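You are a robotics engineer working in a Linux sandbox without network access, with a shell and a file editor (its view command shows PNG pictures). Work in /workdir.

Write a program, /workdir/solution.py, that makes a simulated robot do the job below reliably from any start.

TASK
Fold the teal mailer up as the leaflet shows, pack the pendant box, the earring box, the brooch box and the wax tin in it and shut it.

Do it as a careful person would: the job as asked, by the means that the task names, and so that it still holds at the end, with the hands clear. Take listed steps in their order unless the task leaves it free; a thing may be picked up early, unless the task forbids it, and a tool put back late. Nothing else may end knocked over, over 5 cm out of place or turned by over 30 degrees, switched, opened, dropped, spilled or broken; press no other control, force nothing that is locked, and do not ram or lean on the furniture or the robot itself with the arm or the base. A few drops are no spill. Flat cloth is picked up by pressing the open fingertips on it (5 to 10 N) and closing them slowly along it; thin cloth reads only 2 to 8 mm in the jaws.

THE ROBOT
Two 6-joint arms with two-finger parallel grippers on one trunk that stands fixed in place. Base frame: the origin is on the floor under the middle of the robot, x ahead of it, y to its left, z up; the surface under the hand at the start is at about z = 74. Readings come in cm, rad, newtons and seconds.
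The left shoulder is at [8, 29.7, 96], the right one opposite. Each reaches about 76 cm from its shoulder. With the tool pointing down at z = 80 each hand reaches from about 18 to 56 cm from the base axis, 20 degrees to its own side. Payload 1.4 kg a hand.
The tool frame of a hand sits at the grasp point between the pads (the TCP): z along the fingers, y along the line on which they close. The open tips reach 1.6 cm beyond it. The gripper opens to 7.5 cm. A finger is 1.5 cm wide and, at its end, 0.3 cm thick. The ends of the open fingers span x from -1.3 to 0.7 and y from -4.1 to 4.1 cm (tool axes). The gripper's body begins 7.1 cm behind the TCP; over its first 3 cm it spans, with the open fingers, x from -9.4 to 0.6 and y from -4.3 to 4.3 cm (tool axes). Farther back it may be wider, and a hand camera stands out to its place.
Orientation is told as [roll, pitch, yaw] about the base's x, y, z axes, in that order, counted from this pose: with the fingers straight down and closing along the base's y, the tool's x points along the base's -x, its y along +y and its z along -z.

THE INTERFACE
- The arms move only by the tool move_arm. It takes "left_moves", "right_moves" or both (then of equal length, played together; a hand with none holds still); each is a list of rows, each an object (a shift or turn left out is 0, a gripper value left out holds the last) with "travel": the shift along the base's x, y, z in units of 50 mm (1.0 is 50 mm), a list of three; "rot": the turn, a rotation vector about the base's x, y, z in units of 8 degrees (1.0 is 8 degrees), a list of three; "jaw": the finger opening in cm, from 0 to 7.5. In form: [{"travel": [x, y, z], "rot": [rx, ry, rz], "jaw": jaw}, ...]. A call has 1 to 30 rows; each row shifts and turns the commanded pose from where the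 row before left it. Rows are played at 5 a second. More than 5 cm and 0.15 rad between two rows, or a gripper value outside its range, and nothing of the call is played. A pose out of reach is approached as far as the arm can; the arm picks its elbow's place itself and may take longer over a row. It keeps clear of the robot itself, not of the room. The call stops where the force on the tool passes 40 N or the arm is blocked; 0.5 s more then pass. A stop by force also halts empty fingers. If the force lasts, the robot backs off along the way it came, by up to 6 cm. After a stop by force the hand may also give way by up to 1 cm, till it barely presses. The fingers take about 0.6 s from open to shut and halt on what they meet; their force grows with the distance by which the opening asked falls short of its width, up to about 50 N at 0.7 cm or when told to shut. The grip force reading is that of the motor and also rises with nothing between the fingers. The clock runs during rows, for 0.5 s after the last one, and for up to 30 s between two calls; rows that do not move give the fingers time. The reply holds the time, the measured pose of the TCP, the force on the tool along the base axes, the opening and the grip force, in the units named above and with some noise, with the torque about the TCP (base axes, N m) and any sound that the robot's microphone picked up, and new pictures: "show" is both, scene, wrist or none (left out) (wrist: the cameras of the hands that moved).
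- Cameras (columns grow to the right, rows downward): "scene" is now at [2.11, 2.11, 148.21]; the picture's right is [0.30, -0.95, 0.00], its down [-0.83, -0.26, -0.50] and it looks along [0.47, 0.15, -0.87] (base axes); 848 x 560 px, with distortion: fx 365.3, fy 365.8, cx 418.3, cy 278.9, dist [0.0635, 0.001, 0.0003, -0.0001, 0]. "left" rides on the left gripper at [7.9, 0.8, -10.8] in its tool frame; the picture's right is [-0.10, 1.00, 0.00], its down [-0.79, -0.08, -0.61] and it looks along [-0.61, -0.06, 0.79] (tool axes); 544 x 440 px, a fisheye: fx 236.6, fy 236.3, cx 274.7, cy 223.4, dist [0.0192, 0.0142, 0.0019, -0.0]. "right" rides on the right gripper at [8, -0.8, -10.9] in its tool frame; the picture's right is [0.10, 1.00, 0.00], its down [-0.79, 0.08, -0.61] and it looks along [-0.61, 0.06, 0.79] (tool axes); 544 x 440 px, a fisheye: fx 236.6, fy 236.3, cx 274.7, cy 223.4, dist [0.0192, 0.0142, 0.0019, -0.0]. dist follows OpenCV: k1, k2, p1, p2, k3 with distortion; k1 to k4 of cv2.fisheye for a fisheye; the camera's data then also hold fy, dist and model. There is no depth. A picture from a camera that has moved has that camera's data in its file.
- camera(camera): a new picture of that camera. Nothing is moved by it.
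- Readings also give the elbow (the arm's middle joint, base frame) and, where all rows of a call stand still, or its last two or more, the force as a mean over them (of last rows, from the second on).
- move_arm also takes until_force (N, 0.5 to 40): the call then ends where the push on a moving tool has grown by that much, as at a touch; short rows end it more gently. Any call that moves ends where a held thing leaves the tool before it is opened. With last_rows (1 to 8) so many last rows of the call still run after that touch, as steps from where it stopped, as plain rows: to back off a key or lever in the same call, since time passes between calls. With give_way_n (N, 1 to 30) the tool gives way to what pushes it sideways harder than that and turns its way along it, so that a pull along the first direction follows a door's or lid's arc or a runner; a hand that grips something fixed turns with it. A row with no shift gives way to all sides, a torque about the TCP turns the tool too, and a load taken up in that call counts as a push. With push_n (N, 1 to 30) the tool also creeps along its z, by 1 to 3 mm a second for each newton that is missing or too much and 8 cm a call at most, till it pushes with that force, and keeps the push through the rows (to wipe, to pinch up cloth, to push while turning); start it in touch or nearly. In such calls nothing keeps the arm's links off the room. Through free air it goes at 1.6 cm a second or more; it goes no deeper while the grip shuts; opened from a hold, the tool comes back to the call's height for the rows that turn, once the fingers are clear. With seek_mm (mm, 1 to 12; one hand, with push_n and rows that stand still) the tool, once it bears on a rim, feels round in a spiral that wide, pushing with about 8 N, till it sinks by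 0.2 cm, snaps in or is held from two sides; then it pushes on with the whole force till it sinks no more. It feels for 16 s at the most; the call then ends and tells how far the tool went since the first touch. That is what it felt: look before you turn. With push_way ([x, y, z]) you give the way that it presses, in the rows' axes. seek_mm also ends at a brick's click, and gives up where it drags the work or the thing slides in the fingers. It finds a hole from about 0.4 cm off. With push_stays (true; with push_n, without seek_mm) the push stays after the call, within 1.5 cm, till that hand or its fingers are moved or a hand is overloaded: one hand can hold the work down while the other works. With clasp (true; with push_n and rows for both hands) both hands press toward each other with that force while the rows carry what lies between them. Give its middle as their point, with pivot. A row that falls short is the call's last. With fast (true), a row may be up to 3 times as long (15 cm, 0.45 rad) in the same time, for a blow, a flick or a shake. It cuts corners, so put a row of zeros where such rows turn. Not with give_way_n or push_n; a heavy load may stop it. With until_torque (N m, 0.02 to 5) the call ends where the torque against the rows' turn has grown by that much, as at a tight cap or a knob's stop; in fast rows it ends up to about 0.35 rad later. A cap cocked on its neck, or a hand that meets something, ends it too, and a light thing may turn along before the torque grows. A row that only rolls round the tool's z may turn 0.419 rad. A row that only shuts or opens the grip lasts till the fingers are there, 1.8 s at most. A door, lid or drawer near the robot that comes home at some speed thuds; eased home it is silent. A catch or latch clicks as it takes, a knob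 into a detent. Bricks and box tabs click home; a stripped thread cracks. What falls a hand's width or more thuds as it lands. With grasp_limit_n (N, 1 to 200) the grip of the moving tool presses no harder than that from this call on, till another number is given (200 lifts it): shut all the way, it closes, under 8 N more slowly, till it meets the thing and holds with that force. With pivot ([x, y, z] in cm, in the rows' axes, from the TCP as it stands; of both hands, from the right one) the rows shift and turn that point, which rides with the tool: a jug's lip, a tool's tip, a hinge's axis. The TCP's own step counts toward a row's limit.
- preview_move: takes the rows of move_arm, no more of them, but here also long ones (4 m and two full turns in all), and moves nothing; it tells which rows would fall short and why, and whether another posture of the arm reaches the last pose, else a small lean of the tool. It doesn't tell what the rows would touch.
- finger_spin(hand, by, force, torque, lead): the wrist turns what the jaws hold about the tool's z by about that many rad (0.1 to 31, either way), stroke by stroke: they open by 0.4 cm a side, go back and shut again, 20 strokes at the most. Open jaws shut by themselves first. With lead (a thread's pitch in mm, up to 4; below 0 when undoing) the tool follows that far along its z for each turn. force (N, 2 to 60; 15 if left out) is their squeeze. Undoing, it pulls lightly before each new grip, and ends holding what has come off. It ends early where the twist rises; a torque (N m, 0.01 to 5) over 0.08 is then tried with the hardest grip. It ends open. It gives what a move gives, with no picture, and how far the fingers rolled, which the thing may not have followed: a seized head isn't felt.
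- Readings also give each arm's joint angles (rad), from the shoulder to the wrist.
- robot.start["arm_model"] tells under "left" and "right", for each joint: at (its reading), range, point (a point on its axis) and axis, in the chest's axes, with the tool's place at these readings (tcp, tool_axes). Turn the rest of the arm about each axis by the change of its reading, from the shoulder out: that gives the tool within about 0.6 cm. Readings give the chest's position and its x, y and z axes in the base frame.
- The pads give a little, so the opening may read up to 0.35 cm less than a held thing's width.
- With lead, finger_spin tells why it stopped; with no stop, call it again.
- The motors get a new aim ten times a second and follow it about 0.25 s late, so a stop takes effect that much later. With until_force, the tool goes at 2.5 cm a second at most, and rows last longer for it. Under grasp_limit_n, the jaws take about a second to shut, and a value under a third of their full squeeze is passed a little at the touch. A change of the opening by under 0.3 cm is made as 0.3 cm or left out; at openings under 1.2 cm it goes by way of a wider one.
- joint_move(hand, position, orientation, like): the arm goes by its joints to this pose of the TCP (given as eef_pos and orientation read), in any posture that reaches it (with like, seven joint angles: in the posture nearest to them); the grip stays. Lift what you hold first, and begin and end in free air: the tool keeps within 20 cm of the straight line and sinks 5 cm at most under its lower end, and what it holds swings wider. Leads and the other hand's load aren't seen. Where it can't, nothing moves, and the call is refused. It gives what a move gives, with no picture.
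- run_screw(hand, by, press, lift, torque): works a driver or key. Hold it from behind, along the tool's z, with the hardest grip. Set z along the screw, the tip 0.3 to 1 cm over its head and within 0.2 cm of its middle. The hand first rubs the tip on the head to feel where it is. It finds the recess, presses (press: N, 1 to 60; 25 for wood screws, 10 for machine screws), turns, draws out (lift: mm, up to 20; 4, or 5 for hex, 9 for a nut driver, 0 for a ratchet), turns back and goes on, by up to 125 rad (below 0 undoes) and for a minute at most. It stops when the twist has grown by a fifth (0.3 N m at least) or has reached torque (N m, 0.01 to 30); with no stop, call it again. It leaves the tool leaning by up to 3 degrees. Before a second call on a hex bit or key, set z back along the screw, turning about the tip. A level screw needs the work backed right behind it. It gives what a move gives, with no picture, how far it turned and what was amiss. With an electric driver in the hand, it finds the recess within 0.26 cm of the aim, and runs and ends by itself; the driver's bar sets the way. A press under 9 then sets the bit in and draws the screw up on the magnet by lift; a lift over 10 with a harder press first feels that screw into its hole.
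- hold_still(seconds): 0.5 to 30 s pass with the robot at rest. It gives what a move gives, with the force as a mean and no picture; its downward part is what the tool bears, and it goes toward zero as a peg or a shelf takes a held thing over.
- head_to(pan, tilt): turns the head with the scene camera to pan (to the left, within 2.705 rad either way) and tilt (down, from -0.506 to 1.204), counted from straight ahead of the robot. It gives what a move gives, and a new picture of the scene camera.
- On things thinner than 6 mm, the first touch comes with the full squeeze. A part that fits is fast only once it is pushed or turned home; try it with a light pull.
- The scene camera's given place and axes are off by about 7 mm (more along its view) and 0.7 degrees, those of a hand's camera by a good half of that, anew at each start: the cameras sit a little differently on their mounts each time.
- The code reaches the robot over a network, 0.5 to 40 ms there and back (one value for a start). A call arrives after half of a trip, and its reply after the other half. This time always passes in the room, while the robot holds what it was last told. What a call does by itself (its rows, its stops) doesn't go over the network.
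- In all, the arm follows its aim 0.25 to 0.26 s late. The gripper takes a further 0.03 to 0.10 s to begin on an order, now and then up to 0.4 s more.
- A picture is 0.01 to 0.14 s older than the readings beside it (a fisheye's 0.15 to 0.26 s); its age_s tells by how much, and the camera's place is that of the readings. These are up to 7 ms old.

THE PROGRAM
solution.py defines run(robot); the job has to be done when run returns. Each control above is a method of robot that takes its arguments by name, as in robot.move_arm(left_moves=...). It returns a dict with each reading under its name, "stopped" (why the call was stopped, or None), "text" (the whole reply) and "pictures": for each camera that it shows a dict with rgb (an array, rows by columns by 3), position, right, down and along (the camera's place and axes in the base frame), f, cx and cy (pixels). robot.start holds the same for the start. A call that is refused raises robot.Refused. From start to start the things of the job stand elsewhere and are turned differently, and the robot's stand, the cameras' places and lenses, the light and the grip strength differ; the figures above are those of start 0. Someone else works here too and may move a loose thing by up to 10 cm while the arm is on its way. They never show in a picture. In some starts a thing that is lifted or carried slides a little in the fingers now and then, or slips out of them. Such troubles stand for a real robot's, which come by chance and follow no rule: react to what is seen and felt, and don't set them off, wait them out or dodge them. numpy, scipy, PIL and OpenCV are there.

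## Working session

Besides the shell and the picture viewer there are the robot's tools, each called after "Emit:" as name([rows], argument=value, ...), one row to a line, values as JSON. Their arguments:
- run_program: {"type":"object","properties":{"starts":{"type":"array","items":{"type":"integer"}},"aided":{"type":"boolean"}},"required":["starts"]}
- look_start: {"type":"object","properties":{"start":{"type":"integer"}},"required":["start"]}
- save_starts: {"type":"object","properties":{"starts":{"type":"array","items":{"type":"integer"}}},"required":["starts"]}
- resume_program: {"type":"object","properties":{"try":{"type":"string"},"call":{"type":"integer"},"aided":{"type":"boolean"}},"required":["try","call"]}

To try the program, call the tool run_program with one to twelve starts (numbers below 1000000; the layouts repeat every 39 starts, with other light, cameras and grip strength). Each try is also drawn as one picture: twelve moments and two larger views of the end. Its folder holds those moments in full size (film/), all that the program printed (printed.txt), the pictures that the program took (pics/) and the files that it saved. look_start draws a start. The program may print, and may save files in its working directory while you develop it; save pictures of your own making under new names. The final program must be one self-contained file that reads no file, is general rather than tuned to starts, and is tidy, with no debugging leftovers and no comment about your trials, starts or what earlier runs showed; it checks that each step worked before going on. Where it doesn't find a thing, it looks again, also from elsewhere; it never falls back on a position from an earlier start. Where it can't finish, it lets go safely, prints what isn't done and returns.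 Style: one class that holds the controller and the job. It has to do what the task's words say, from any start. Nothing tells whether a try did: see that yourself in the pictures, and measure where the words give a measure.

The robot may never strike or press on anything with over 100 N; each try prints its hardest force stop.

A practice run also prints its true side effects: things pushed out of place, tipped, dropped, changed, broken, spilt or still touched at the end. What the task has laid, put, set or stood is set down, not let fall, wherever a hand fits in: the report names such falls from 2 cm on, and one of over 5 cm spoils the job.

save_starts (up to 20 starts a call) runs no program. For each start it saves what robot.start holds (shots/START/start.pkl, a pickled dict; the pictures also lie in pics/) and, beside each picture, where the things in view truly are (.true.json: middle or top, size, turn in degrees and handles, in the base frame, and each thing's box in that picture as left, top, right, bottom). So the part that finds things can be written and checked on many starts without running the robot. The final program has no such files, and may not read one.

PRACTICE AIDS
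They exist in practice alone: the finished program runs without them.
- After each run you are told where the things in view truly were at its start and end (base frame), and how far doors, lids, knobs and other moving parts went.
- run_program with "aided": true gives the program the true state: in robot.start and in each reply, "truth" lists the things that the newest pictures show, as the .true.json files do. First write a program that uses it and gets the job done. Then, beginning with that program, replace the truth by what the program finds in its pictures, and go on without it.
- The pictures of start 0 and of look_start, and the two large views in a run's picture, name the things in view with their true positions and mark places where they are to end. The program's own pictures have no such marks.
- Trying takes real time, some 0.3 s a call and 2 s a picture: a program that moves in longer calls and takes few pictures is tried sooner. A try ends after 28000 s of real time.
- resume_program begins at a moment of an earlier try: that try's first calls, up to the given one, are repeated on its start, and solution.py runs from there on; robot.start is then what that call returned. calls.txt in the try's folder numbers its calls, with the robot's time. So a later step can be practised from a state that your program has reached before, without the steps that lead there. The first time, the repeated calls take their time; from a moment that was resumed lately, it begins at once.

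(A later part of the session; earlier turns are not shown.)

```bash
cd /workdir/dev; cat p1_head.py p2_arm.py
```

```text
"""Folds the teal mailer up, packs the four things in it and shuts it.

Lengths are in cm and angles in degrees, joint angles in rad. The mailer's frame has its origin
on the table under the middle of the floor panel, u toward the lid and v to the left. Strokes
are written for the left hand and mirrored for the right one.
"""
import re
from collections import Counter
from contextlib import suppress
from itertools import islice, product

import cv2
import numpy as np
from scipy.optimize import least_squares
from scipy.spatial import cKDTree
from scipy.spatial.transform import Rotation

TABLE = 74.0
CARD = 0.3
SIDE = {'left': 1, 'right': -1}
OTHER = {'left': 'right', 'right': 'left'}
JOINTS = [0, 1, 3, 4, 5, 6]
DOWN = np.diag([-1.0, 1.0, -1.0])       # the tool's axes with the fingers straight down
TIP = np.array([0.2, 0.0, 1.6])         # between the fingertips, in the tool's frame
FREE = np.zeros(6)                      # a push: force, and torque about the TCP
STIFFNESS = np.array([15000, 25000, 14000, 1400, 1400, 670])     # of the joints, in N cm per rad
PLATE = np.array(list(product((10.5, 13.5, 16.5), range(-40, 41, 2), (78, 81.5, 84, 87))))      # the robot's own front

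# The mailer's left half: name -> (parent, hinge runs along, hinge's place, outline when flat).
CUT = {
    'floor': (None, None, 0, [(-5.15, 8.83), (5.15, 8.83)]),
    'front': ('floor', 'v', -5.15, [(-9.4, 0), (-9.55, 0.55), (-9.95, 0.95), (-10.5, 1.1), (-10.5, 8.5), (-5.15, 8.5)]),
    'back': ('floor', 'v', 5.15, [(5.15, 8.5), (10.47, 8.5)]),
    'lid': ('back', 'v', 10.47, [(10.47, 7.72), (20.43, 7.72)]),
    'tuck': ('lid', 'v', 20.43, [(20.43, 7.27), (23.2, 7.27), (24.1, 7.0), (24.8, 6.3), (25.1, 5.3)]),
    'front ear': ('front', 'u', 8.5, [(-10.37, 8.5), (-10.13, 10.85), (-8.7, 13.2), (-5.8, 13.2), (-5.5, 12.9), (-5.5, 8.5)]),
    'back ear': ('back', 'u', 8.5, [(5.5, 8.5), (5.5, 12.9), (5.8, 13.2), (8.7, 13.2), (10.13, 10.85), (10.37, 8.5)]),
    'outer': ('floor', 'u', 8.83, [(-5.28, 8.83), (-5.28, 14.14), (5.28, 14.14), (5.28, 8.83)]),
    'top': ('outer', 'u', 14.14, [(-4.97, 14.14), (-4.93, 14.81), (4.93, 14.81), (4.97, 14.14)]),
    'inner': ('top', 'u', 14.81, [(-4.93, 14.81), (-4.63, 19.97), (4.63, 19.97), (4.93, 14.81)]),
    'wing': ('lid', 'u', 7.72, [(10.7, 7.72), (10.75, 8.4), (11.5, 9.4), (12.3, 10.3), (13.1, 11.05), (14.1, 11.7),
                                (15.2, 12.13), (18.3, 12.13), (19.85, 7.72)]),
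}

THINGS = {'pendant box': (5.6, 4.0, 1.8), 'earring box': (4.0, 3.6, 1.8), 'brooch box': (4.8, 3.6, 1.8), 'wax tin': (3.8, 3.8, 1.7)}
WOOD = np.array([135, 108, 64])         # pictures are balanced to give the table this colour
HUES = {'pendant box': (-0.09, 0.15, -0.9), 'earring box': (0.13, -0.01, 0.05), 'brooch box': (0.02, -0.04, 0.3),
        'wax tin': (0.36, -0.08, -0.35)}
# Where the things go, in their order: u, v, the hand's pitch, and how far before the thing's middle the fingertips are.
SLOTS = {'wax tin': (2.4, 3.2, 43, 0.6), 'brooch box': (2.4, -3.2, 43, 0.6),
         'pendant box': (-1.8, 2.7, 27, 0.1), 'earring box': (-1.8, -3.5, 27, 0.1)}
BENCH = np.array([42.0, 0.0, 0.0])      # the place where both hands reach all round the mailer


class Trouble(Exception):
    """A step did not work and cannot be mended."""


def spin(vector):
    """The rotation matrix of a rotation vector in rad."""
    angle = np.linalg.norm(vector)
    if angle < 1e-12:
        return np.eye(3)
    x, y, z = np.asarray(vector) / angle
    k = np.array([[0, -z, y], [z, 0, -x], [-y, x, 0]])
    return np.eye(3) + np.sin(angle) * k + (1 - np.cos(angle)) * k @ k


def rx(a):
    return spin([np.radians(a), 0, 0])


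def ry(a):
    return spin([0, np.radians(a), 0])


def rz(a):
    return spin([0, 0, np.radians(a)])


def cos(a):
    return np.cos(np.radians(a))


def sin(a):
    return np.sin(np.radians(a))


def wrap(a):
    return (a + 180) % 360 - 180


def turn_between(start, end):
    return Rotation.from_matrix(end @ start.T).as_rotvec()


def upright(matrix):
    """The rotation nearest to a matrix of rounded figures."""
    u, _, vt = np.linalg.svd(matrix)
    return u @ vt


def lean(out=0, ahead=0, turn=0):
    """The left hand's axes: turned about its fingers, then with the wrist toward the robot, then outward."""
    return rx(-out) @ ry(-ahead) @ rz(turn) @ DOWN


def lowest(axes, y=0):
    """The lowest point of a fingertip in the tool's frame, for the left hand with these axes."""
    return TIP - np.array([0.5, 0.15, 0]) * np.clip(10 * axes[2], -1, 1) + [0, y, 0]


def make_panels():
    """All panels: name -> (parent, point on the hinge, axis that folds it up, anticlockwise outline)."""
    panels = {}
    for name, (parent, along, place, half) in CUT.items():
        half = np.array(half, float)
        if along == 'u':
            shapes = {f'{hand} {name}': (parent if parent in panels else f'{hand} {parent}', [0, s * place, CARD / 2],
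                                         [s, 0, 0], half * [1, s]) for hand, s in SIDE.items()}
        else:
            whole = np.vstack([half, (half[half[:, 1] > 0] * [1, -1])[::-1]])
            shapes = {name: (parent, [place, 0, CARD / 2], [0, -np.sign(place), 0], whole)}
        for key, (parent, point, axis, outline) in shapes.items():
            if cv2.contourArea(outline.astype(np.float32), oriented=True) < 0:
                outline = outline[::-1]
            panels[key] = (parent, np.array(point, float), np.array(axis, float), outline)
    return panels


def make_edges():
    """Short pieces of the card's cut edges and creases: panel, middle when flat, half run, outward normal, whether cut."""
    panels, points, runs = [], [], []
    for number, (_, _, _, outline) in enumerate(PANELS.values()):
        for a, b in zip(outline, np.roll(outline, -1, 0)):
            count = max(1, int(np.linalg.norm(b - a) / 0.5))
            for k in range(count):
                panels.append(number)
                points.append([*(a + (b - a) * (k + 0.5) / count), 0])
                runs.append([*((b - a) / count / 2), 0])
    normals = np.cross(runs, [0, 0, 1]) / np.linalg.norm(runs, axis=1)[:, None]
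    return np.array(panels), np.array(points), np.array(runs), normals, panel_at(points + 0.5 * normals) < 0


def make_plan():
    """The flat card as a map with a pixel for each mm, which holds the panels' numbers."""
    plan = np.full((600, 600), -1, np.int16)
    for number, (_, _, _, outline) in enumerate(PANELS.values()):
        cv2.fillPoly(plan, [np.round(10 * outline + 300).astype(np.int32)], number)
    return plan


def panel_at(points):
    u, v = np.moveaxis(np.clip(10 * points[..., :2] + 300.5, 0, 599).astype(int), -1, 0)
    return PLAN[v, u]


PANELS = make_panels()
CREASES = list(PANELS)[1:]
PLAN = make_plan()
EDGE_PANEL, EDGE_POINT, EDGE_RUN, EDGE_NORMAL, EDGE_CUT = make_edges()


def fold(angles):
    """Every panel's rotation and shift from its flat place, for the given crease angles."""
    poses = {None: (np.eye(3), np.zeros(3))}
    for name, (parent, point, axis, _) in PANELS.items():
        rot, shift = poses[parent]
        turn = spin(axis * np.radians(angles.get(name, 0)))
        poses[name] = (rot @ turn, shift + rot @ (point - turn @ point))
    return poses


def frame(place):
    """Rotation and origin of a frame on the table, given as x, y and turn."""
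    return rz(place[2]), np.array([place[0], place[1], TABLE])


def project(picture, points, eye=None):
    """Pixels of points in the base frame, seen from eye (place and axes) or from the picture's own."""
    place, axes = eye or picture['eye']
    local = (np.asarray(points, float) - place) @ axes
    x, y, z = local[..., 0], local[..., 1], local[..., 2]
    k = picture['dist']
    if picture['model'] == 'fisheye':
        r = np.hypot(x, y)
        t = np.arctan2(r, z)
        scale = t * (1 + t**2 * (k[0] + t**2 * (k[1] + t**2 * (k[2] + t**2 * k[3])))) / np.maximum(r, 1e-9)
        a, b = x * scale, y * scale
    else:
        x, y = x / z, y / z
        r2 = x * x + y * y
        scale = 1 + r2 * (k[0] + r2 * (k[1] + r2 * k[4]))
        a = x * scale + 2 * k[2] * x * y + k[3] * (r2 + 2 * x * x)
        b = y * scale + k[2] * (r2 + 2 * y * y) + 2 * k[3] * x * y
    return np.stack([picture['cx'] + picture['f'] * a, picture['cy'] + picture['fy'] * b], -1)


def sample(image, pixels):
    pixels = pixels.astype(np.float32)
    return cv2.remap(image, pixels[..., 0], pixels[..., 1], cv2.INTER_LINEAR)


def hues(colours, blur):
    """Redness, blueness and brightness of balanced colours."""
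    r, g, b = cv2.split(cv2.GaussianBlur(colours, (0, 0), blur))
    total = r + g + b + 25
    return (r - g) / total, (b - g) / total, np.log(total / np.float32(WOOD.sum() + 25))


def grid(xs, ys, height=0.0):
    """Points that high over the table, a row for each x."""
    return np.stack(np.meshgrid(xs, ys, [TABLE + height], indexing='ij'), -1)[:, :, 0]


def window(pixels, picture, margin):
    """The rows and columns of a picture round some pixels."""
    size = picture['rgb'].shape[1::-1]
    low = np.clip(pixels.reshape(-1, 2).min(0) - margin, 0, np.subtract(size, 4)).astype(int)
    high = np.clip(pixels.reshape(-1, 2).max(0) + margin, low + 4, size).astype(int)
    return slice(low[1], high[1]), slice(low[0], high[0])


def paint(part, shapes, gaps=()):
    """Paints shapes into a part of a picture and gaps into them, as softly as a camera sees them."""
    rows, columns = part
    size = (columns.stop - columns.start, rows.stop - rows.start)
    canvas = np.zeros((3 * size[1], 3 * size[0]), np.uint8)
    for outlines, value in [(shape[None], 255) for shape in shapes] + [(gaps, 0)] * (len(gaps) > 0):
        cv2.fillPoly(canvas, ((outlines - [columns.start, rows.start]) * 48 + 16.5).astype(np.int32), value, shift=4)
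    return cv2.GaussianBlur(cv2.resize(canvas, size, interpolation=cv2.INTER_AREA) / np.float32(255), (0, 0), 1.0)


def refine(misfit, x, steps, scales=(3, 2, 1, 1)):
    """Least squares for a misfit that is rough on a fine scale. Gives the best figures and their cost."""
    miss = misfit(x)
    for scale in scales:
        slopes = np.stack([misfit(x + step) - misfit(x - step) for step in np.diag(scale * steps / 2)], 1)
        shift = np.clip(np.linalg.lstsq(slopes, -miss, rcond=None)[0], -5, 5) * scale * steps
        x, miss = min([(x, miss)] + [(x + k * shift, misfit(x + k * shift)) for k in (0.4, 1, 2)],
                      key=lambda trial: trial[1] @ trial[1])
    return x, miss @ miss


def outline(name, spot, height):
    """The corners of a thing at a spot (x, y and turn), that high over the table."""
    length, width, _ = THINGS[name]
    corners = ([(0.47 * cos(a), 0.47 * sin(a), 0) for a in range(0, 360, 20)] if length == width
               else [(0.5, 0.5, 0), (-0.5, 0.5, 0), (-0.5, -0.5, 0), (0.5, -0.5, 0)])
    rot, origin = frame(spot)
    return (np.array(corners) * [length, width, 0]) @ rot.T + origin + [0, 0, height]


def lay_out(angles, place):
    """The rotations and shifts that take the flat panels to where they are in the base frame."""
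    rot, origin = frame(place)
    rots, shifts = zip(*list(fold(angles).values())[1:])
    return rot @ np.array(rots), np.array(shifts) @ rot.T + origin


def card_points(angles, place):
    """The points along all the card's edges in the base frame."""
    rots, shifts = lay_out(angles, place)
    return np.einsum('nij,nj->ni', rots[EDGE_PANEL], EDGE_POINT + [0, 0, CARD / 2]) + shifts[EDGE_PANEL]


def draw_card(picture, part, rots, shifts):
    """The mailer as it would look in a part of a picture: its faces are teal, its cut edges are not."""
    rot, shift = rots[EDGE_PANEL], shifts[EDGE_PANEL]
    corners = np.stack([EDGE_POINT + k * EDGE_RUN + [0, 0, z] for k, z in ((-1, 0), (1, 0), (1, CARD), (-1, CARD))], 1)
    corners = corners @ rot.transpose(0, 2, 1) + shift[:, None]
    pixels = project(picture, corners)
    faces = [pixels[EDGE_PANEL == number, k] for number in range(len(PANELS)) for k in (0, 3)]
    eye, middle, normal = picture['eye'][0], corners.mean(1), np.einsum('nij,nj->ni', rot, EDGE_NORMAL)
    shown = EDGE_CUT & (((eye - middle) * normal).sum(1) > 0)
    start, end = ((points - shifts[:, None]) @ rots - [0, 0, CARD / 2] for points in ((middle + 0.1 * normal)[shown], eye))
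    through = start[..., 2:] / (start[..., 2:] - end[..., 2:])
    shown[shown] = ~((through[..., 0] > 0) & (through[..., 0] < 1)
                     & (panel_at(start + through * (end - start)) == np.arange(len(PANELS))[:, None])).any(0)
    return paint(part, faces, pixels[shown])


def grazes(pose, points, margin):
    """Whether a hand in this pose comes that near to any of the points."""
    x, y, z = ((points - pose[0]) @ pose[1]).T
    depth = TIP[2] - z
    wide = np.where(depth > 7, 4.5, (pose[2] or 0) / 2 + 0.25 + 0.25 * depth)
    hand = ((depth > -margin) & (depth < 26) & (x < 0.7 + margin) & (np.abs(y) < wide + margin)
            & (-x < np.minimum(0.3 + 1.2 * depth, 9.5) + margin))
    camera = np.linalg.norm([x - 8, y, z + 11], axis=0) < 2.5 + margin
    return (hand | camera | (np.linalg.norm([x + 4.4, y, z + 20], axis=0) < 8.5 + margin)).any()


class Job:
    def __init__(self, robot):
        self.robot = robot
        self.reading = robot.start
        self.arm = {hand: self.arm_model(hand) for hand in SIDE}
        self.flaws = {hand: np.zeros(15) for hand in SIDE}      # joint zeros, shoulder shift, camera mount
        self.scene_flaws = np.zeros(6)
        self.aim, self.joints, self.push = {}, {}, {}
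        for hand in SIDE:
            self.take_aim(hand)
        self.mover = 'left'                                     # the hand that moved last
        self.gripping = dict.fromkeys(SIDE, False)
        self.clicks = 0                                         # how many have been heard
        self.tries = Counter()                                  # step -> how often it was begun
        self.round = 0                                          # how often the present step was tried before
        self.place = None                                       # the mailer's x, y and turn
        self.angles = dict.fromkeys(CREASES, 0.0)
        self.things = {}                                        # name -> x, y and turn
        self.load = None                                        # the hand that carries a thing, and where it took it
        self.doubted = []                                       # spots just pushed at, or where a close look missed a thing
        self.packed = False
        self.pressed = set()                                    # the sides whose tab has been pressed home
        self.table = None                                       # its near edge, right end and left end
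        self.leaflet = np.zeros((0, 3))                         # points along its foot
        self.backdrop = {}                                      # camera -> where it sees teal that is not the mailer

    # ---- the arms ----

    def arm_model(self, hand):
        start = self.robot.start
        model = start['arm_model'][hand]
        chest, axes = np.array(start['chest position']), np.array(start['chest axes']).T
        axis = np.array(model['axis'])[JOINTS] @ axes.T
        return {'at': np.array(model['at'])[JOINTS], 'range': np.array(model['range'])[JOINTS],
                'point': np.array(model['point'])[JOINTS] @ axes.T + chest,
                'axis': axis / np.linalg.norm(axis, axis=1)[:, None],
                'tcp': axes @ model['tcp'] + chest, 'tool': upright(axes @ np.array(model['tool_axes']).T)}

    def forward(self, hand, q):
        """The TCP, the tool's axes and each joint's point and axis at these joint angles."""
        arm = self.arm[hand]
        rot, shift, points, axes = np.eye(3), np.zeros(3), [], []
        for point, axis, angle in zip(arm['point'], arm['axis'], q - arm['at']):
            points.append(rot @ point + shift)
            axes.append(rot @ axis)
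            turn = spin(axis * angle)
            rot, shift = rot @ turn, shift + rot @ (point - turn @ point)
        return rot @ arm['tcp'] + shift, rot @ arm['tool'], np.array(points), np.array(axes)

    def inverse(self, hand, tcp, rot, seed=None):
        """The joint readings that truly give this pose, and how far they stay from the joints' ends."""
        arm, flaws = self.arm[hand], self.flaws[hand]
        zeros, tcp = np.radians(flaws[:6]), tcp - flaws[6:9]
        if seed is None:
            away = tcp - arm['point'][0]
            q = np.array([np.arctan2(away[1], away[0]) * arm['axis'][0][2], 0.9, 1.5, 0.6, 1.57, 0])
            x = self.forward(hand, q)[1].T @ rot[:, 0]
            q[5] = np.arctan2(x[1], x[0]) * np.sign(arm['axis'][5] @ arm['tool'][:, 2])
        else:
            q = seed + zeros
        for _ in range(40):
            at, axes_at, points, axes = self.forward(hand, q)
            miss = np.r_[tcp - at, 20 * turn_between(axes_at, rot)]
            if np.linalg.norm(miss) < 0.005:
                break
            jacobian = np.vstack([np.cross(axes, at - points).T, 20 * axes.T])
            step = np.linalg.solve(jacobian.T @ jacobian + 0.3 * np.eye(6), jacobian.T @ miss)
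            q = q + step * min(1, 0.5 / np.abs(step).max())
        q = q - zeros
        spare = min((q - arm['range'][:, 0]).min(), (arm['range'][:, 1] - q).min())
        return q, spare if np.linalg.norm(miss) < 0.05 else -1.0

    def read_joints(self, hand):
        return np.array(self.reading[f'{hand}_joint angles'])[JOINTS]

    def read_pose(self, hand):
        rot = Rotation.from_euler('xyz', self.reading[f'{hand}_orientation']).as_matrix() @ DOWN
        return np.array(self.reading[f'{hand}_eef_pos'], float), rot

    def true_pose(self, hand, q, flaws=None):
        flaws = self.flaws[hand] if flaws is None else flaws
        tcp, rot, _, _ = self.forward(hand, q + np.radians(flaws[:6]))
        return tcp + flaws[6:9], rot

    def take_aim(self, hand):
        """After a stop, the arm is aimed at where it stands."""
        self.aim[hand], self.joints[hand], self.push[hand] = self.read_pose(hand), self.read_joints(hand), FREE

    def hand_pose(self, hand):
        """The TCP and the tool's axes as they truly are now."""
        q = self.read_joints(hand)
        tcp, rot = self.true_pose(hand, q)
        return tcp + self.read_pose(hand)[0] - self.forward(hand, q)[0], rot

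    def play(self, paths, **options):
        """Plays lists of (joint angles, jaw, push), one for each hand that moves.

        The joints are springs, so a push is made by aiming them beyond their angles by its torque.
        """
        length = max(len(path) for path in paths.values())
        self.mover = next(iter(paths))
        if 'grasp_limit_n' in options:
            self.gripping[self.mover] = options['grasp_limit_n'] < 200
        for first in range(0, length, 30):
            moves, before = {}, (dict(self.aim), dict(self.joints), dict(self.push))
            for hand, path in paths.items():
                rows = moves[f'{hand}_moves'] = []
                for k in range(first, min(first + 30, length)):
                    q, jaw, push = path[min(k, len(path) - 1)]
                    tcp, rot, points, axes = self.forward(hand, q)
                    torques = np.cross(axes, tcp - points) @ push[:3] + axes @ push[3:]
                    tcp, rot = self.forward(hand, q + torques / STIFFNESS)[:2]
                    rows.append({'travel': ((tcp - self.aim[hand][0]) / 5).tolist(),
                                 'rot': (np.degrees(turn_between(self.aim[hand][1], rot)) / 8).tolist()})
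                    if jaw is not None:
                        rows[-1]['jaw'] = float(jaw)
                    self.aim[hand], self.joints[hand], self.push[hand] = (tcp, rot), q, push
            try:
                self.reading = self.robot.move_arm(**moves, **options)
            except self.robot.Refused as refusal:
                self.aim, self.joints, self.push = before
                raise Trouble(f'a move was refused ({refusal})') from None
            self.clicks += 'heard: click' in self.reading['text']
            stopped = self.reading['stopped']
            if stopped and 'left the tool' in stopped and self.load:
                self.load = None
            elif stopped and 'left the tool' in stopped:
                # Only card has slid between the fingers: press again, and go on from that row.
                first += int(re.search(r'row (\d+)', stopped)[1])
                for hand in SIDE:
                    path = paths.get(hand, [(self.joints[hand], None, self.push[hand])])
                    q, jaw, push = path[min(first, len(path)) - 1]
                    paths[hand] = [(q, jaw, k * push) for k in (0, 0.25, 0.5, 0.75, 1)] + path[first:]
                    self.aim[hand] = self.read_pose(hand)
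                return self.play(paths)
            if stopped or 'out of reach' in self.reading['text']:
                for hand in SIDE if stopped else paths:
                    self.take_aim(hand)
                raise Trouble(f'a move was cut short ({stopped or "out of reach"})')

    def line(self, hand, poses, step, start=None):
        """A path along straight lines through poses (TCP, axes, jaw, push), step cm a row."""
        q, _, push = start or (self.joints[hand], None, self.push[hand])
        tcp, rot = self.true_pose(hand, q)
        path = []
        for goal, axes, jaw, force in poses:
            turn = turn_between(rot, axes)
            begin, end = tcp + rot @ TIP, goal + axes @ TIP
            count = int(max(1, np.ceil(np.linalg.norm(end - begin) / step - 0.01),
                            np.ceil(np.linalg.norm(turn) / 0.12 + np.linalg.norm((force - push)[:3]) / 4)))
            for k in np.arange(1, count + 1) / count:
                now = spin(turn * k) @ rot
                q, spare = self.inverse(hand, begin + (end - begin) * k - now @ TIP, now, q)
                if spare < 0:
                    raise Trouble(f'the {hand} hand cannot reach {np.round(end)}')
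                path.append((q, jaw, push + (force - push) * k))
            tcp, rot, push = goal, axes, force
        return path

    def swing(self, hand, start, goal, height, jaw):
        """A path by the joints from one set of angles to another, with the fingertips kept that far over the table."""
        fine = [self.forward(hand, start + (goal - start) * k)[:2] for k in np.linspace(0, 1, 11)]
        count = 1 + int(10 * max(max(np.linalg.norm(b[0] - a[0]) / 3.5, np.linalg.norm(turn_between(a[1], b[1])) / 0.135)
                                 for a, b in zip(fine, fine[1:])))
        path = []
        for k in np.arange(1, count + 1) / count:
            q = start + (goal - start) * k
            tcp, rot = self.true_pose(hand, q)
            sag = TABLE + height - (tcp + rot @ TIP)[2]
            if sag > 0.3:
                raised, spare = self.inverse(hand, tcp + [0, 0, sag], rot, q)
                q = raised if spare > 0 else q
            path.append((q, jaw, FREE))
        return path

    def to_base(self, hand, point, axes, jaw=None, force=(0, 0, 0), finger=TIP, place=None):
        """The pose that puts a point of the hand at a point of the mailer's frame, mirrored for the right hand."""
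        mirror = np.diag([1.0, SIDE[hand], 1.0])
        rot, origin = frame(self.place if place is None else place)
        axes = rot @ mirror @ axes @ mirror
        arm, force = axes @ mirror @ finger, rot @ mirror @ force
        return origin + rot @ mirror @ point - arm, axes, jaw, np.r_[force, np.cross(arm, force)]

    def where(self, hand, finger=TIP):
        """Where a point of the hand is in the mailer's frame, mirrored for the right hand."""
        mirror = np.diag([1.0, SIDE[hand], 1.0])
        rot, origin = frame(self.place)
        tcp, axes = self.hand_pose(hand)
        return mirror @ rot.T @ (tcp + axes @ mirror @ finger - origin)

    def follow(self, hand, poses, step=1.0, **options):
        self.play({hand: self.line(hand, poses, step)}, **options)

    def stroke(self, hand, stops, step=1.0, finger=TIP, **options):
        """Moves through stops (point, axes, and if need be jaw and force) of the mailer's frame."""
        self.follow(hand, [self.to_base(hand, *stop, finger=finger) for stop in stops], step, **options)

    def above(self, hand, tcp, rot, height):
        """The pose over this one with the fingertips that high, drawn toward the shoulder as far as its reach asks."""
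        up = max(0, TABLE + height - (tcp + rot @ TIP)[2])
        home = (self.arm[hand]['point'][0] - tcp) * [1, 1, 0]
        for back in (0, 1, 2, 3.5, 5, 7, 10):
            over = tcp + [0, 0, up] + back * home / np.linalg.norm(home)
            q, spare = self.inverse(hand, over, rot)
            if spare > 0.02:
                return (over, rot, None, FREE), q
        raise Trouble(f'the {hand} hand cannot reach over {np.round(tcp)}')

    def travel(self, hand, pose, height=8.0):
        """Eases off, goes up to a free height, over to a pose and down to it."""
        here = self.true_pose(hand, self.joints[hand])
        eased = [(*here, None, FREE)] if self.push[hand].any() else []
        path = self.line(hand, eased + [self.above(hand, *here, height)[0]], 2.5)
        path += self.swing(hand, path[-1][0], self.above(hand, *pose[:2], height)[1], height, pose[2])
        path += self.line(hand, [pose], 2.0, path[-1])
        self.play({hand: path})

    def reach(self, hand, point, axes, jaw=0, height=8.0, finger=TIP):
        self.travel(hand, self.to_base(hand, point, axes, jaw, finger=finger), height)

    def bear(self, hand, pressing, force):
        """Touches down gently and presses until the arm reads that force. Gives the push that does it."""
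        push = force / 3
        self.follow(hand, [pressing(k * push) for k in (0, 0.3, 0.6, 0.6, 1)], 0.3)
        push += np.clip((force - self.reading[f'{hand}_force'][2]) / 1.3, -push, 0.6 * force)
        self.follow(hand, [pressing(push)])
        return push

    def hold_down(self, hand, u, v, axes, force, height=4.0):
        """Pins the card to the table with the shut fingertips."""
        finger = lowest(axes)
        self.reach(hand, [u, v, 1.2], axes, 0, height, finger)
        self.bear(hand, lambda push: self.to_base(hand, [u, v, CARD + 0.05], axes, 0, [0, 0, -push], finger), force)

    def let_go(self, hand):
        """Opens the jaws where they are, and eases off."""
        jaw = np.clip(self.reading[f'{hand}_finger_gap'] + 0.8, 3, 7.5)
        self.play({hand: [(self.joints[hand], jaw, k * self.push[hand]) for k in (1, 0.7, 0.3, 0)]}, grasp_limit_n=200)

    def park(self, hand):
        """Takes a hand out of the way, to its own side."""
        tcp = np.array([28, 34 * SIDE[hand], TABLE + 21])
        if self.gripping[hand]:
            self.let_go(hand)
        if np.linalg.norm(self.true_pose(hand, self.joints[hand])[0] - tcp) > 0.1:
            self.travel(hand, (tcp, DOWN, 0, FREE), 12)

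    def wait(self, seconds):
        self.reading = self.robot.hold_still(seconds=seconds)
```

```bash
cd /workdir/dev; cat p4_see.py p5_move.py; wc -c p*.py job.py
```

```text
    # ---- looking ----

    def survey(self, picture):
        """Finds the table's near edge and its ends, and the foot of whatever stands behind the flat mailer."""
        xs, ys = np.arange(15, 100, 0.5), np.arange(-60, 60, 0.5)
        points = grid(xs, ys)
        redness, blueness, light = hues(sample(picture['balanced'], project(picture, points)), 0.5)
        wood = (blueness < -0.075) & (redness > 0) & (light > -1.2)
        rows = np.array([np.median(row[seen]) if seen.sum() > 30 else -9 for row, seen in zip(light, wood)])
        near = xs[(xs < 40) & (rows < np.median(rows[(xs > 38) & (xs < 52)]) - 0.25)].max(initial=xs[0])
        grey = np.percentile(blueness[(xs > near + 2) & (xs < 85)], 20, axis=0) > -0.11
        self.table = (near, ys[grey & (ys < -32)].max(initial=ys[0]), ys[grey & (ys > 32)].min(initial=ys[-1]))
        card = cKDTree(card_points(self.angles, self.place)).query(points)[0]
        blocked = ~wood & (card > 1) & (xs > near + 5)[:, None]
        blocked = cv2.morphologyEx(blocked.astype(np.uint8), cv2.MORPH_OPEN, np.ones((21, 15), np.uint8))
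        blocked[-1] = 1
        self.leaflet = points[blocked.argmax(0) - 2, np.arange(len(ys))][np.abs(ys) < 38][::2]

    def beyond(self, y):
        """The x up to which the table is free."""
        return np.interp(y, self.leaflet[:, 1], self.leaflet[:, 0])

    def find_thing(self, picture, name, near=(50, 0), within=70):
        """A thing's spot, at most that far from a place, or None."""
        height = THINGS[name][2]
        span = np.arange(-within - 7, within + 7, 0.4)
        points = grid(span + near[0], span + near[1], height)
        seen = np.dstack(hues(sample(picture['balanced'], project(picture, points)), 1.5))
        like = np.exp(-0.5 * (((seen - HUES[name]) / [0.07, 0.045, 0.35])**2).sum(2))
        score = cv2.blur(like, (5, 5)) - 1.5 * cv2.blur(like, (33, 33))
        x, y = points[..., 0], points[..., 1]
        score[(x < self.table[0]) | (x > self.beyond(y) - 1) | (y < self.table[1]) | (y > self.table[2])] = 0
        score[np.hypot(x - near[0], y - near[1]) > within] = 0
        if score.max() < (0.3 if within > 10 else 0.12):
            return None
        x, y, _ = points.reshape(-1, 3)[score.argmax()]
        floor = CARD if self.inside([x, y]) else 0
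        part = window(project(picture, grid([x - 3.6, x + 3.6], [y - 3.6, y + 3.6], 1)), picture, 2)
        seen = cv2.GaussianBlur(picture['balanced'][part], (0, 0), 0.6).reshape(-1, 3) @ [[1, 0, 0.2], [-1, -1, 0.2], [0, 1, 0.2]]
        teal = np.clip(picture['teal'][part] / 0.3, 0, 1)

        def misfit(spot, lid=1):
            top, foot = (project(picture, outline(name, spot, floor + z)) for z in (height, 0))
            whole = paint(part, [cv2.convexHull(np.vstack([top, foot]).astype(np.float32))[:, 0]])
            regions = np.stack([lid * paint(part, [top]), whole, (1 - whole) * teal, np.ones_like(whole)], -1).reshape(-1, 4)
            return (regions @ np.linalg.lstsq(regions, seen, rcond=None)[0] - seen).ravel()

        steps = np.array([0.15, 0.15, 4])
        fits = [refine(lambda spot: misfit(spot, 0), np.array([x, y, turn]), steps, (3, 2, 1)) for turn in range(0, 180, 30)]
        return refine(misfit, min(fits, key=lambda fit: fit[1])[0], steps, (1, 1))[0]

    def inside(self, spot):
        """Whether a spot lies over the mailer's floor."""
        rot, origin = frame(self.place)
        return (np.abs(([*spot[:2], TABLE] - origin) @ rot)[:2] < [5, 8]).all()

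    def evidence(self, picture):
        """The part of a picture round the mailer, how teal each pixel is there, and whether it can be trusted."""
        redness, blueness, light = hues(picture['balanced'], 0.6)
        teal = np.clip((0.06 - redness) / 0.34, 0, 1)
        card = card_points(self.angles, self.place)
        if picture['camera'] not in self.backdrop:
            whole = tuple(slice(0, size) for size in teal.shape)
            drawn = draw_card(picture, whole, *lay_out(self.angles, self.place))
            other = (cv2.blur(teal, (3, 3)) > 0.5) & (cv2.dilate(drawn, np.ones((9, 9))) < 0.1)
            self.backdrop[picture['camera']] = cv2.dilate(other.astype(np.uint8), np.ones((11, 11)))
        strange = (redness > -0.17) & ((light < -0.75) | (redness > 0.2) | (blueness > 0.03))
        strange = cv2.dilate(cv2.morphologyEx(strange.astype(np.uint8), cv2.MORPH_OPEN, np.ones((6, 6))), np.ones((7, 7)))
        part = window(project(picture, np.vstack([card, card_points({}, self.place)])), picture, 35)
        return part, teal[part], (strange + self.backdrop[picture['camera']] == 0)[part]

    def fit_card(self, pictures):
        """Fits the mailer's place and its creases' angles, starting from what is expected. Tells whether they match."""
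        views = [(picture, *self.evidence(picture)) for picture in pictures]
        expected = np.r_[self.place, list(self.angles.values())]
        spread = np.r_[3, 3, 10, np.full(len(CREASES), 12)]

        def misfit(x):
            panels = lay_out(dict(zip(CREASES, x[3:])), x[:3])
            return np.concatenate([(draw_card(picture, part, *panels) - teal)[trusted] for picture, part, teal, trusted in views]
                                  + [(x - expected) / spread])

        x = expected
        steps = np.r_[0.12, 0.12, 0.5, [0.7 if name in ('back', 'lid') else 2.5 for name in CREASES]]
        for _ in range(2):
            for k, unit in enumerate(np.eye(len(x))):
                shifts = spread[k] * np.array([-2, -1, -0.4, 0.4, 1, 2]) if k < 3 else np.arange(0, 100, 12) - x[k]
                x = min([x] + [x + shift * unit for shift in shifts], key=lambda trial: (misfit(trial)**2).sum())
            x, cost = refine(misfit, x, steps, (3, 1.5, 1))
        self.place, self.angles = x[:3], dict(zip(CREASES, x[3:]))
        self.misfit = cost / sum((teal * trusted).sum() for _, _, teal, trusted in views)
        return self.misfit < 0.15

    def look(self):
        """Looks at the mailer and the things with all cameras. The hands are parked."""
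        for _ in range(4):
            self.wait(0.5)
            pictures = [self.snap(camera) for camera in ('scene', *SIDE)]
            if self.fit_card(pictures):
                break
        else:
            raise Trouble('the mailer cannot be made out')
        if not self.packed:
            self.things = {}
            for picture in pictures:
                self.notice(picture)

    def notice(self, picture):
        for name in THINGS.keys() - self.things.keys():
            if (spot := self.find_thing(picture, name)) is not None:
                self.things[name] = spot

    def search(self):
        """Looks for missing things from other places over the table."""
        for hand, (x, y, turn) in product(SIDE, ((28, 16, 0), (46, 28, -35), (36, 36, 50))):
            if len(self.things) < len(THINGS):
                self.travel(hand, self.to_base(hand, [x, y, 22], rz(turn) @ lean(0, 15), 7.5, place=(0, 0, 0)), 22)
                self.wait(0.5)
                self.notice(self.snap(hand))
                self.notice(self.snap())
                self.park(hand)

    # ---- shifting the mailer ----

    def obstacles(self, but=None):
        """Points on the leaflet, on a wall at the table's ends and on the things that lie about."""
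        points = [self.leaflet + [0, 0, z] for z in range(0, 21, 3)]
        points += [grid(np.arange(15, 80, 2), self.table[1:], z).reshape(-1, 3) for z in range(0, 31, 3)]
        for name, spot in self.things.items():
            if name != but:
                corners = outline(name, spot, THINGS[name][2])
                points += [corners + (np.roll(corners, 1, 0) - corners) * k for k in (0, 0.25, 0.5, 0.75)]
        return np.vstack(points)

    def can_reach(self, hand, pose, obstacles, margin=1.2):
        """Whether a hand gets into a pose, clear of obstacles and with its elbow still bent."""
        if (np.linalg.norm(pose[0] - 20 * pose[1][:, 2] - self.arm[hand]['point'][1]) > 58
                or grazes(pose, obstacles, margin) or grazes(pose, PLATE, margin + 0.6)):
            return False
        q, spare = self.inverse(hand, *pose[:2])
        return spare > 0.06 and q[2] > 0.55

    def is_doubted(self, spot, within):
        return any(np.hypot(*(doubted[:2] - spot[:2])) < within for doubted in self.doubted)

    def pushes(self, goal):
        """Pushes at the card's edges, the most useful first: the fingertip's way, and where the mailer ends."""
        def room(at, turn):
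            x, y = ((card[::3, :2] - middle) @ rz(turn)[:2, :2].T + at).T
            return min(1.5, foot.query(np.c_[x, y])[0].min(), (np.minimum(self.beyond(y - 1), self.beyond(y + 1)) - x).min())

        card = card_points(self.angles, (0, 0, 0)) - [0, 0, TABLE]
        middle = card[:, :2].mean(0)
        radius = 0.9 * np.sqrt(((card[:, :2] - middle)**2).sum(1).mean())
        low = EDGE_CUT & (card[:, 2] < 0.5)
        rim, outward = card[low, :2], EDGE_NORMAL[low, :2]
        roomy = cKDTree(card[:, :2]).query(rim + 1.2 * outward)[0] > 1.1
        beside = [cKDTree(rim).query(rim + side * outward[:, ::-1] * [1, -1])[0] < 0.3 for side in (-1, 1)]
        foot = cKDTree(np.unique(self.obstacles()[:, :2], axis=0))
        start, target = (rz(place[2])[:2, :2] @ middle + place[:2] for place in (self.place, goal))
        first, options = room(start, self.place[2]), []
        for (point, normal), slant in product(zip(*(a[roomy & beside[0] & beside[1]][::3] for a in (rim, outward))), (-12, 0, 12)):
            force, arm = -rz(slant)[:2, :2] @ normal, point - middle
            rate = np.degrees(arm[0] * force[1] - arm[1] * force[0]) / radius**2
            at, turn, crowding = start, self.place[2], 0
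            way = [at + rz(turn)[:2, :2] @ (arm + k * normal) for k in (1.2, 0.3)]
            for _ in range(min(14, int(45 / (0.7 * abs(rate) + 1e-3)))):
                at, turn = at + 0.7 * rz(turn + 0.35 * rate)[:2, :2] @ force, turn + 0.7 * rate
                axes, free = rz(turn)[:2, :2], room(at, turn)
                way, crowding = way + [at + axes @ (arm + 0.3 * normal)], max(crowding, first - free)
                miss = np.hypot(np.linalg.norm(at - target), radius * np.radians(wrap(turn - goal[2])))
                if min(way[0][0], way[-1][0]) > max(self.table[0] + 1.5, 21) and not self.is_doubted(way[0], 0.6):
                    options.append((miss + 4 * crowding - free, np.array(way), np.r_[at - axes @ middle, turn]))
        return [option[1:] for option in sorted(options, key=lambda option: option[0])]

    def pusher(self, way, end):
        """A hand and its poses for drawing a fingertip along a way on the table, or None.

        The fingers trail the wrist, since a fingertip that points ahead jams on the table.
        """
        raised = [card[card[:, 2] > TABLE + 0.5] for card in (card_points(self.angles, place) for place in (self.place, end))]
        obstacles = self.obstacles()
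        heading = np.r_[way[-1] - way[1], 0] / np.linalg.norm(way[-1] - way[1])
        for hand in sorted(SIDE, key=lambda hand: -SIDE[hand] * way[:, 1].mean()):
            away = np.r_[way.mean(0) - self.arm[hand]['point'][0][:2], 0]
            bearing = np.degrees(np.arctan2(away[1], away[0]))
            for back, turn in product((0, 15, 28, 38), (0, 35, -35)):
                tilt = 12 * heading - back * away / np.linalg.norm(away)
                axes = spin(np.radians(np.cross([0, 0, 1], tilt))) @ rz(bearing + turn) @ DOWN
                poses = [(np.r_[point, TABLE - 0.05] - axes @ lowest(axes), axes, 0, FREE) for point in way]
                if (tilt @ heading > 6 and np.linalg.norm(tilt) < 42 and not any(grazes(poses[k], raised[k], 1.5) for k in (0, -1))
                        and all(self.can_reach(hand, poses[k], obstacles) for k in (0, -1))):
                    return hand, poses
        return None

    def shove(self):
        """Gives the mailer one push toward its place."""
        for way, end in self.pushes(self.goal())[:600]:
            if (found := self.pusher(way, end)):
                hand, poses = found
                self.doubted = self.doubted[-1:] + [way[0]]
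                self.travel(hand, (poses[0][0] + [0, 0, 1], *poses[0][1:]), 8)
                self.follow(hand, poses + [(poses[-2][0] + [0, 0, 1], *poses[-1][1:])], 0.7)
                self.place = end
                return
        raise Trouble('no hand reaches an edge to push at')

    def on_front(self, hand, jaw=0, tip=0, down=0):
        """The pose with the jaws on the standing front wall, with the mailer's other side tipped up by that angle."""
        wall, pivot = self.angles['front'], np.array([0, 20, 0])
        point, axes = np.array([-5.15 - 3.2 * cos(wall), 3.4, 0.15 + 3.2 * sin(wall)]), ry(wall - 90) @ lean(28, 0, -90)
        return self.to_base(hand, pivot + rx(-tip) @ (point - pivot), rx(-tip) @ axes, jaw, [0, 0, -down], [0.7, 0, 1.6])

    def hold_front(self, hand):
        self.travel(hand, self.on_front(hand, 3), 9)
        self.follow(hand, [self.on_front(hand)] * 6, grasp_limit_n=30)

    def drag(self):
        """Takes the mailer by its front wall and draws it onto the bench."""
        hand = 'left' if self.place[1] > 0 else 'right'
        self.hold_front(hand)
        self.place = BENCH.copy()
        self.follow(hand, [self.on_front(hand)], 0.6)

    def stage(self):
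        """The lid's angle at this stage, and how near to the robot the mailer may lie for its next fold."""
        back = self.angles['back']
        return (0, 29) if back < 30 else (38, 34) if back < 68 else (75, 40.5)

    def goal(self):
        """The place nearest to the bench where the mailer keeps clear of the leaflet."""
        back, nearest = self.stage()
        places = product(np.arange(nearest + 1.5, 42.1 if back else 41.1, 0.5), (-1, 0, 1), (-3, 0, 3))
        for place in sorted(places, key=lambda place: np.linalg.norm((place - BENCH) * [1, 1.5, 0.6])):
            x, y, _ = card_points({'back': back}, place).T
            if (self.beyond(y) - x).min() > 2:
                return np.array(place, float)
        return np.array([nearest + 1.5, 0, 0])

    def lies_well(self):
        x, y, turn = self.place
        slack = 1.5 if self.angles['front'] > 60 else 2.4
        return self.stage()[1] < x < BENCH[0] + 1.5 and abs(y) < slack and abs(wrap(turn)) < 2.6 * slack
 13212 p1_head.py
 13976 p2_arm.py
 10214 p3_cal.py
  7151 p4_see.py
  7274 p5_move.py
 13326 p6_fold.py
  7408 p7_pack.py
  3269 p8_shut.py
  4627 p9_main.py
 80457 job.py
160914 total
```

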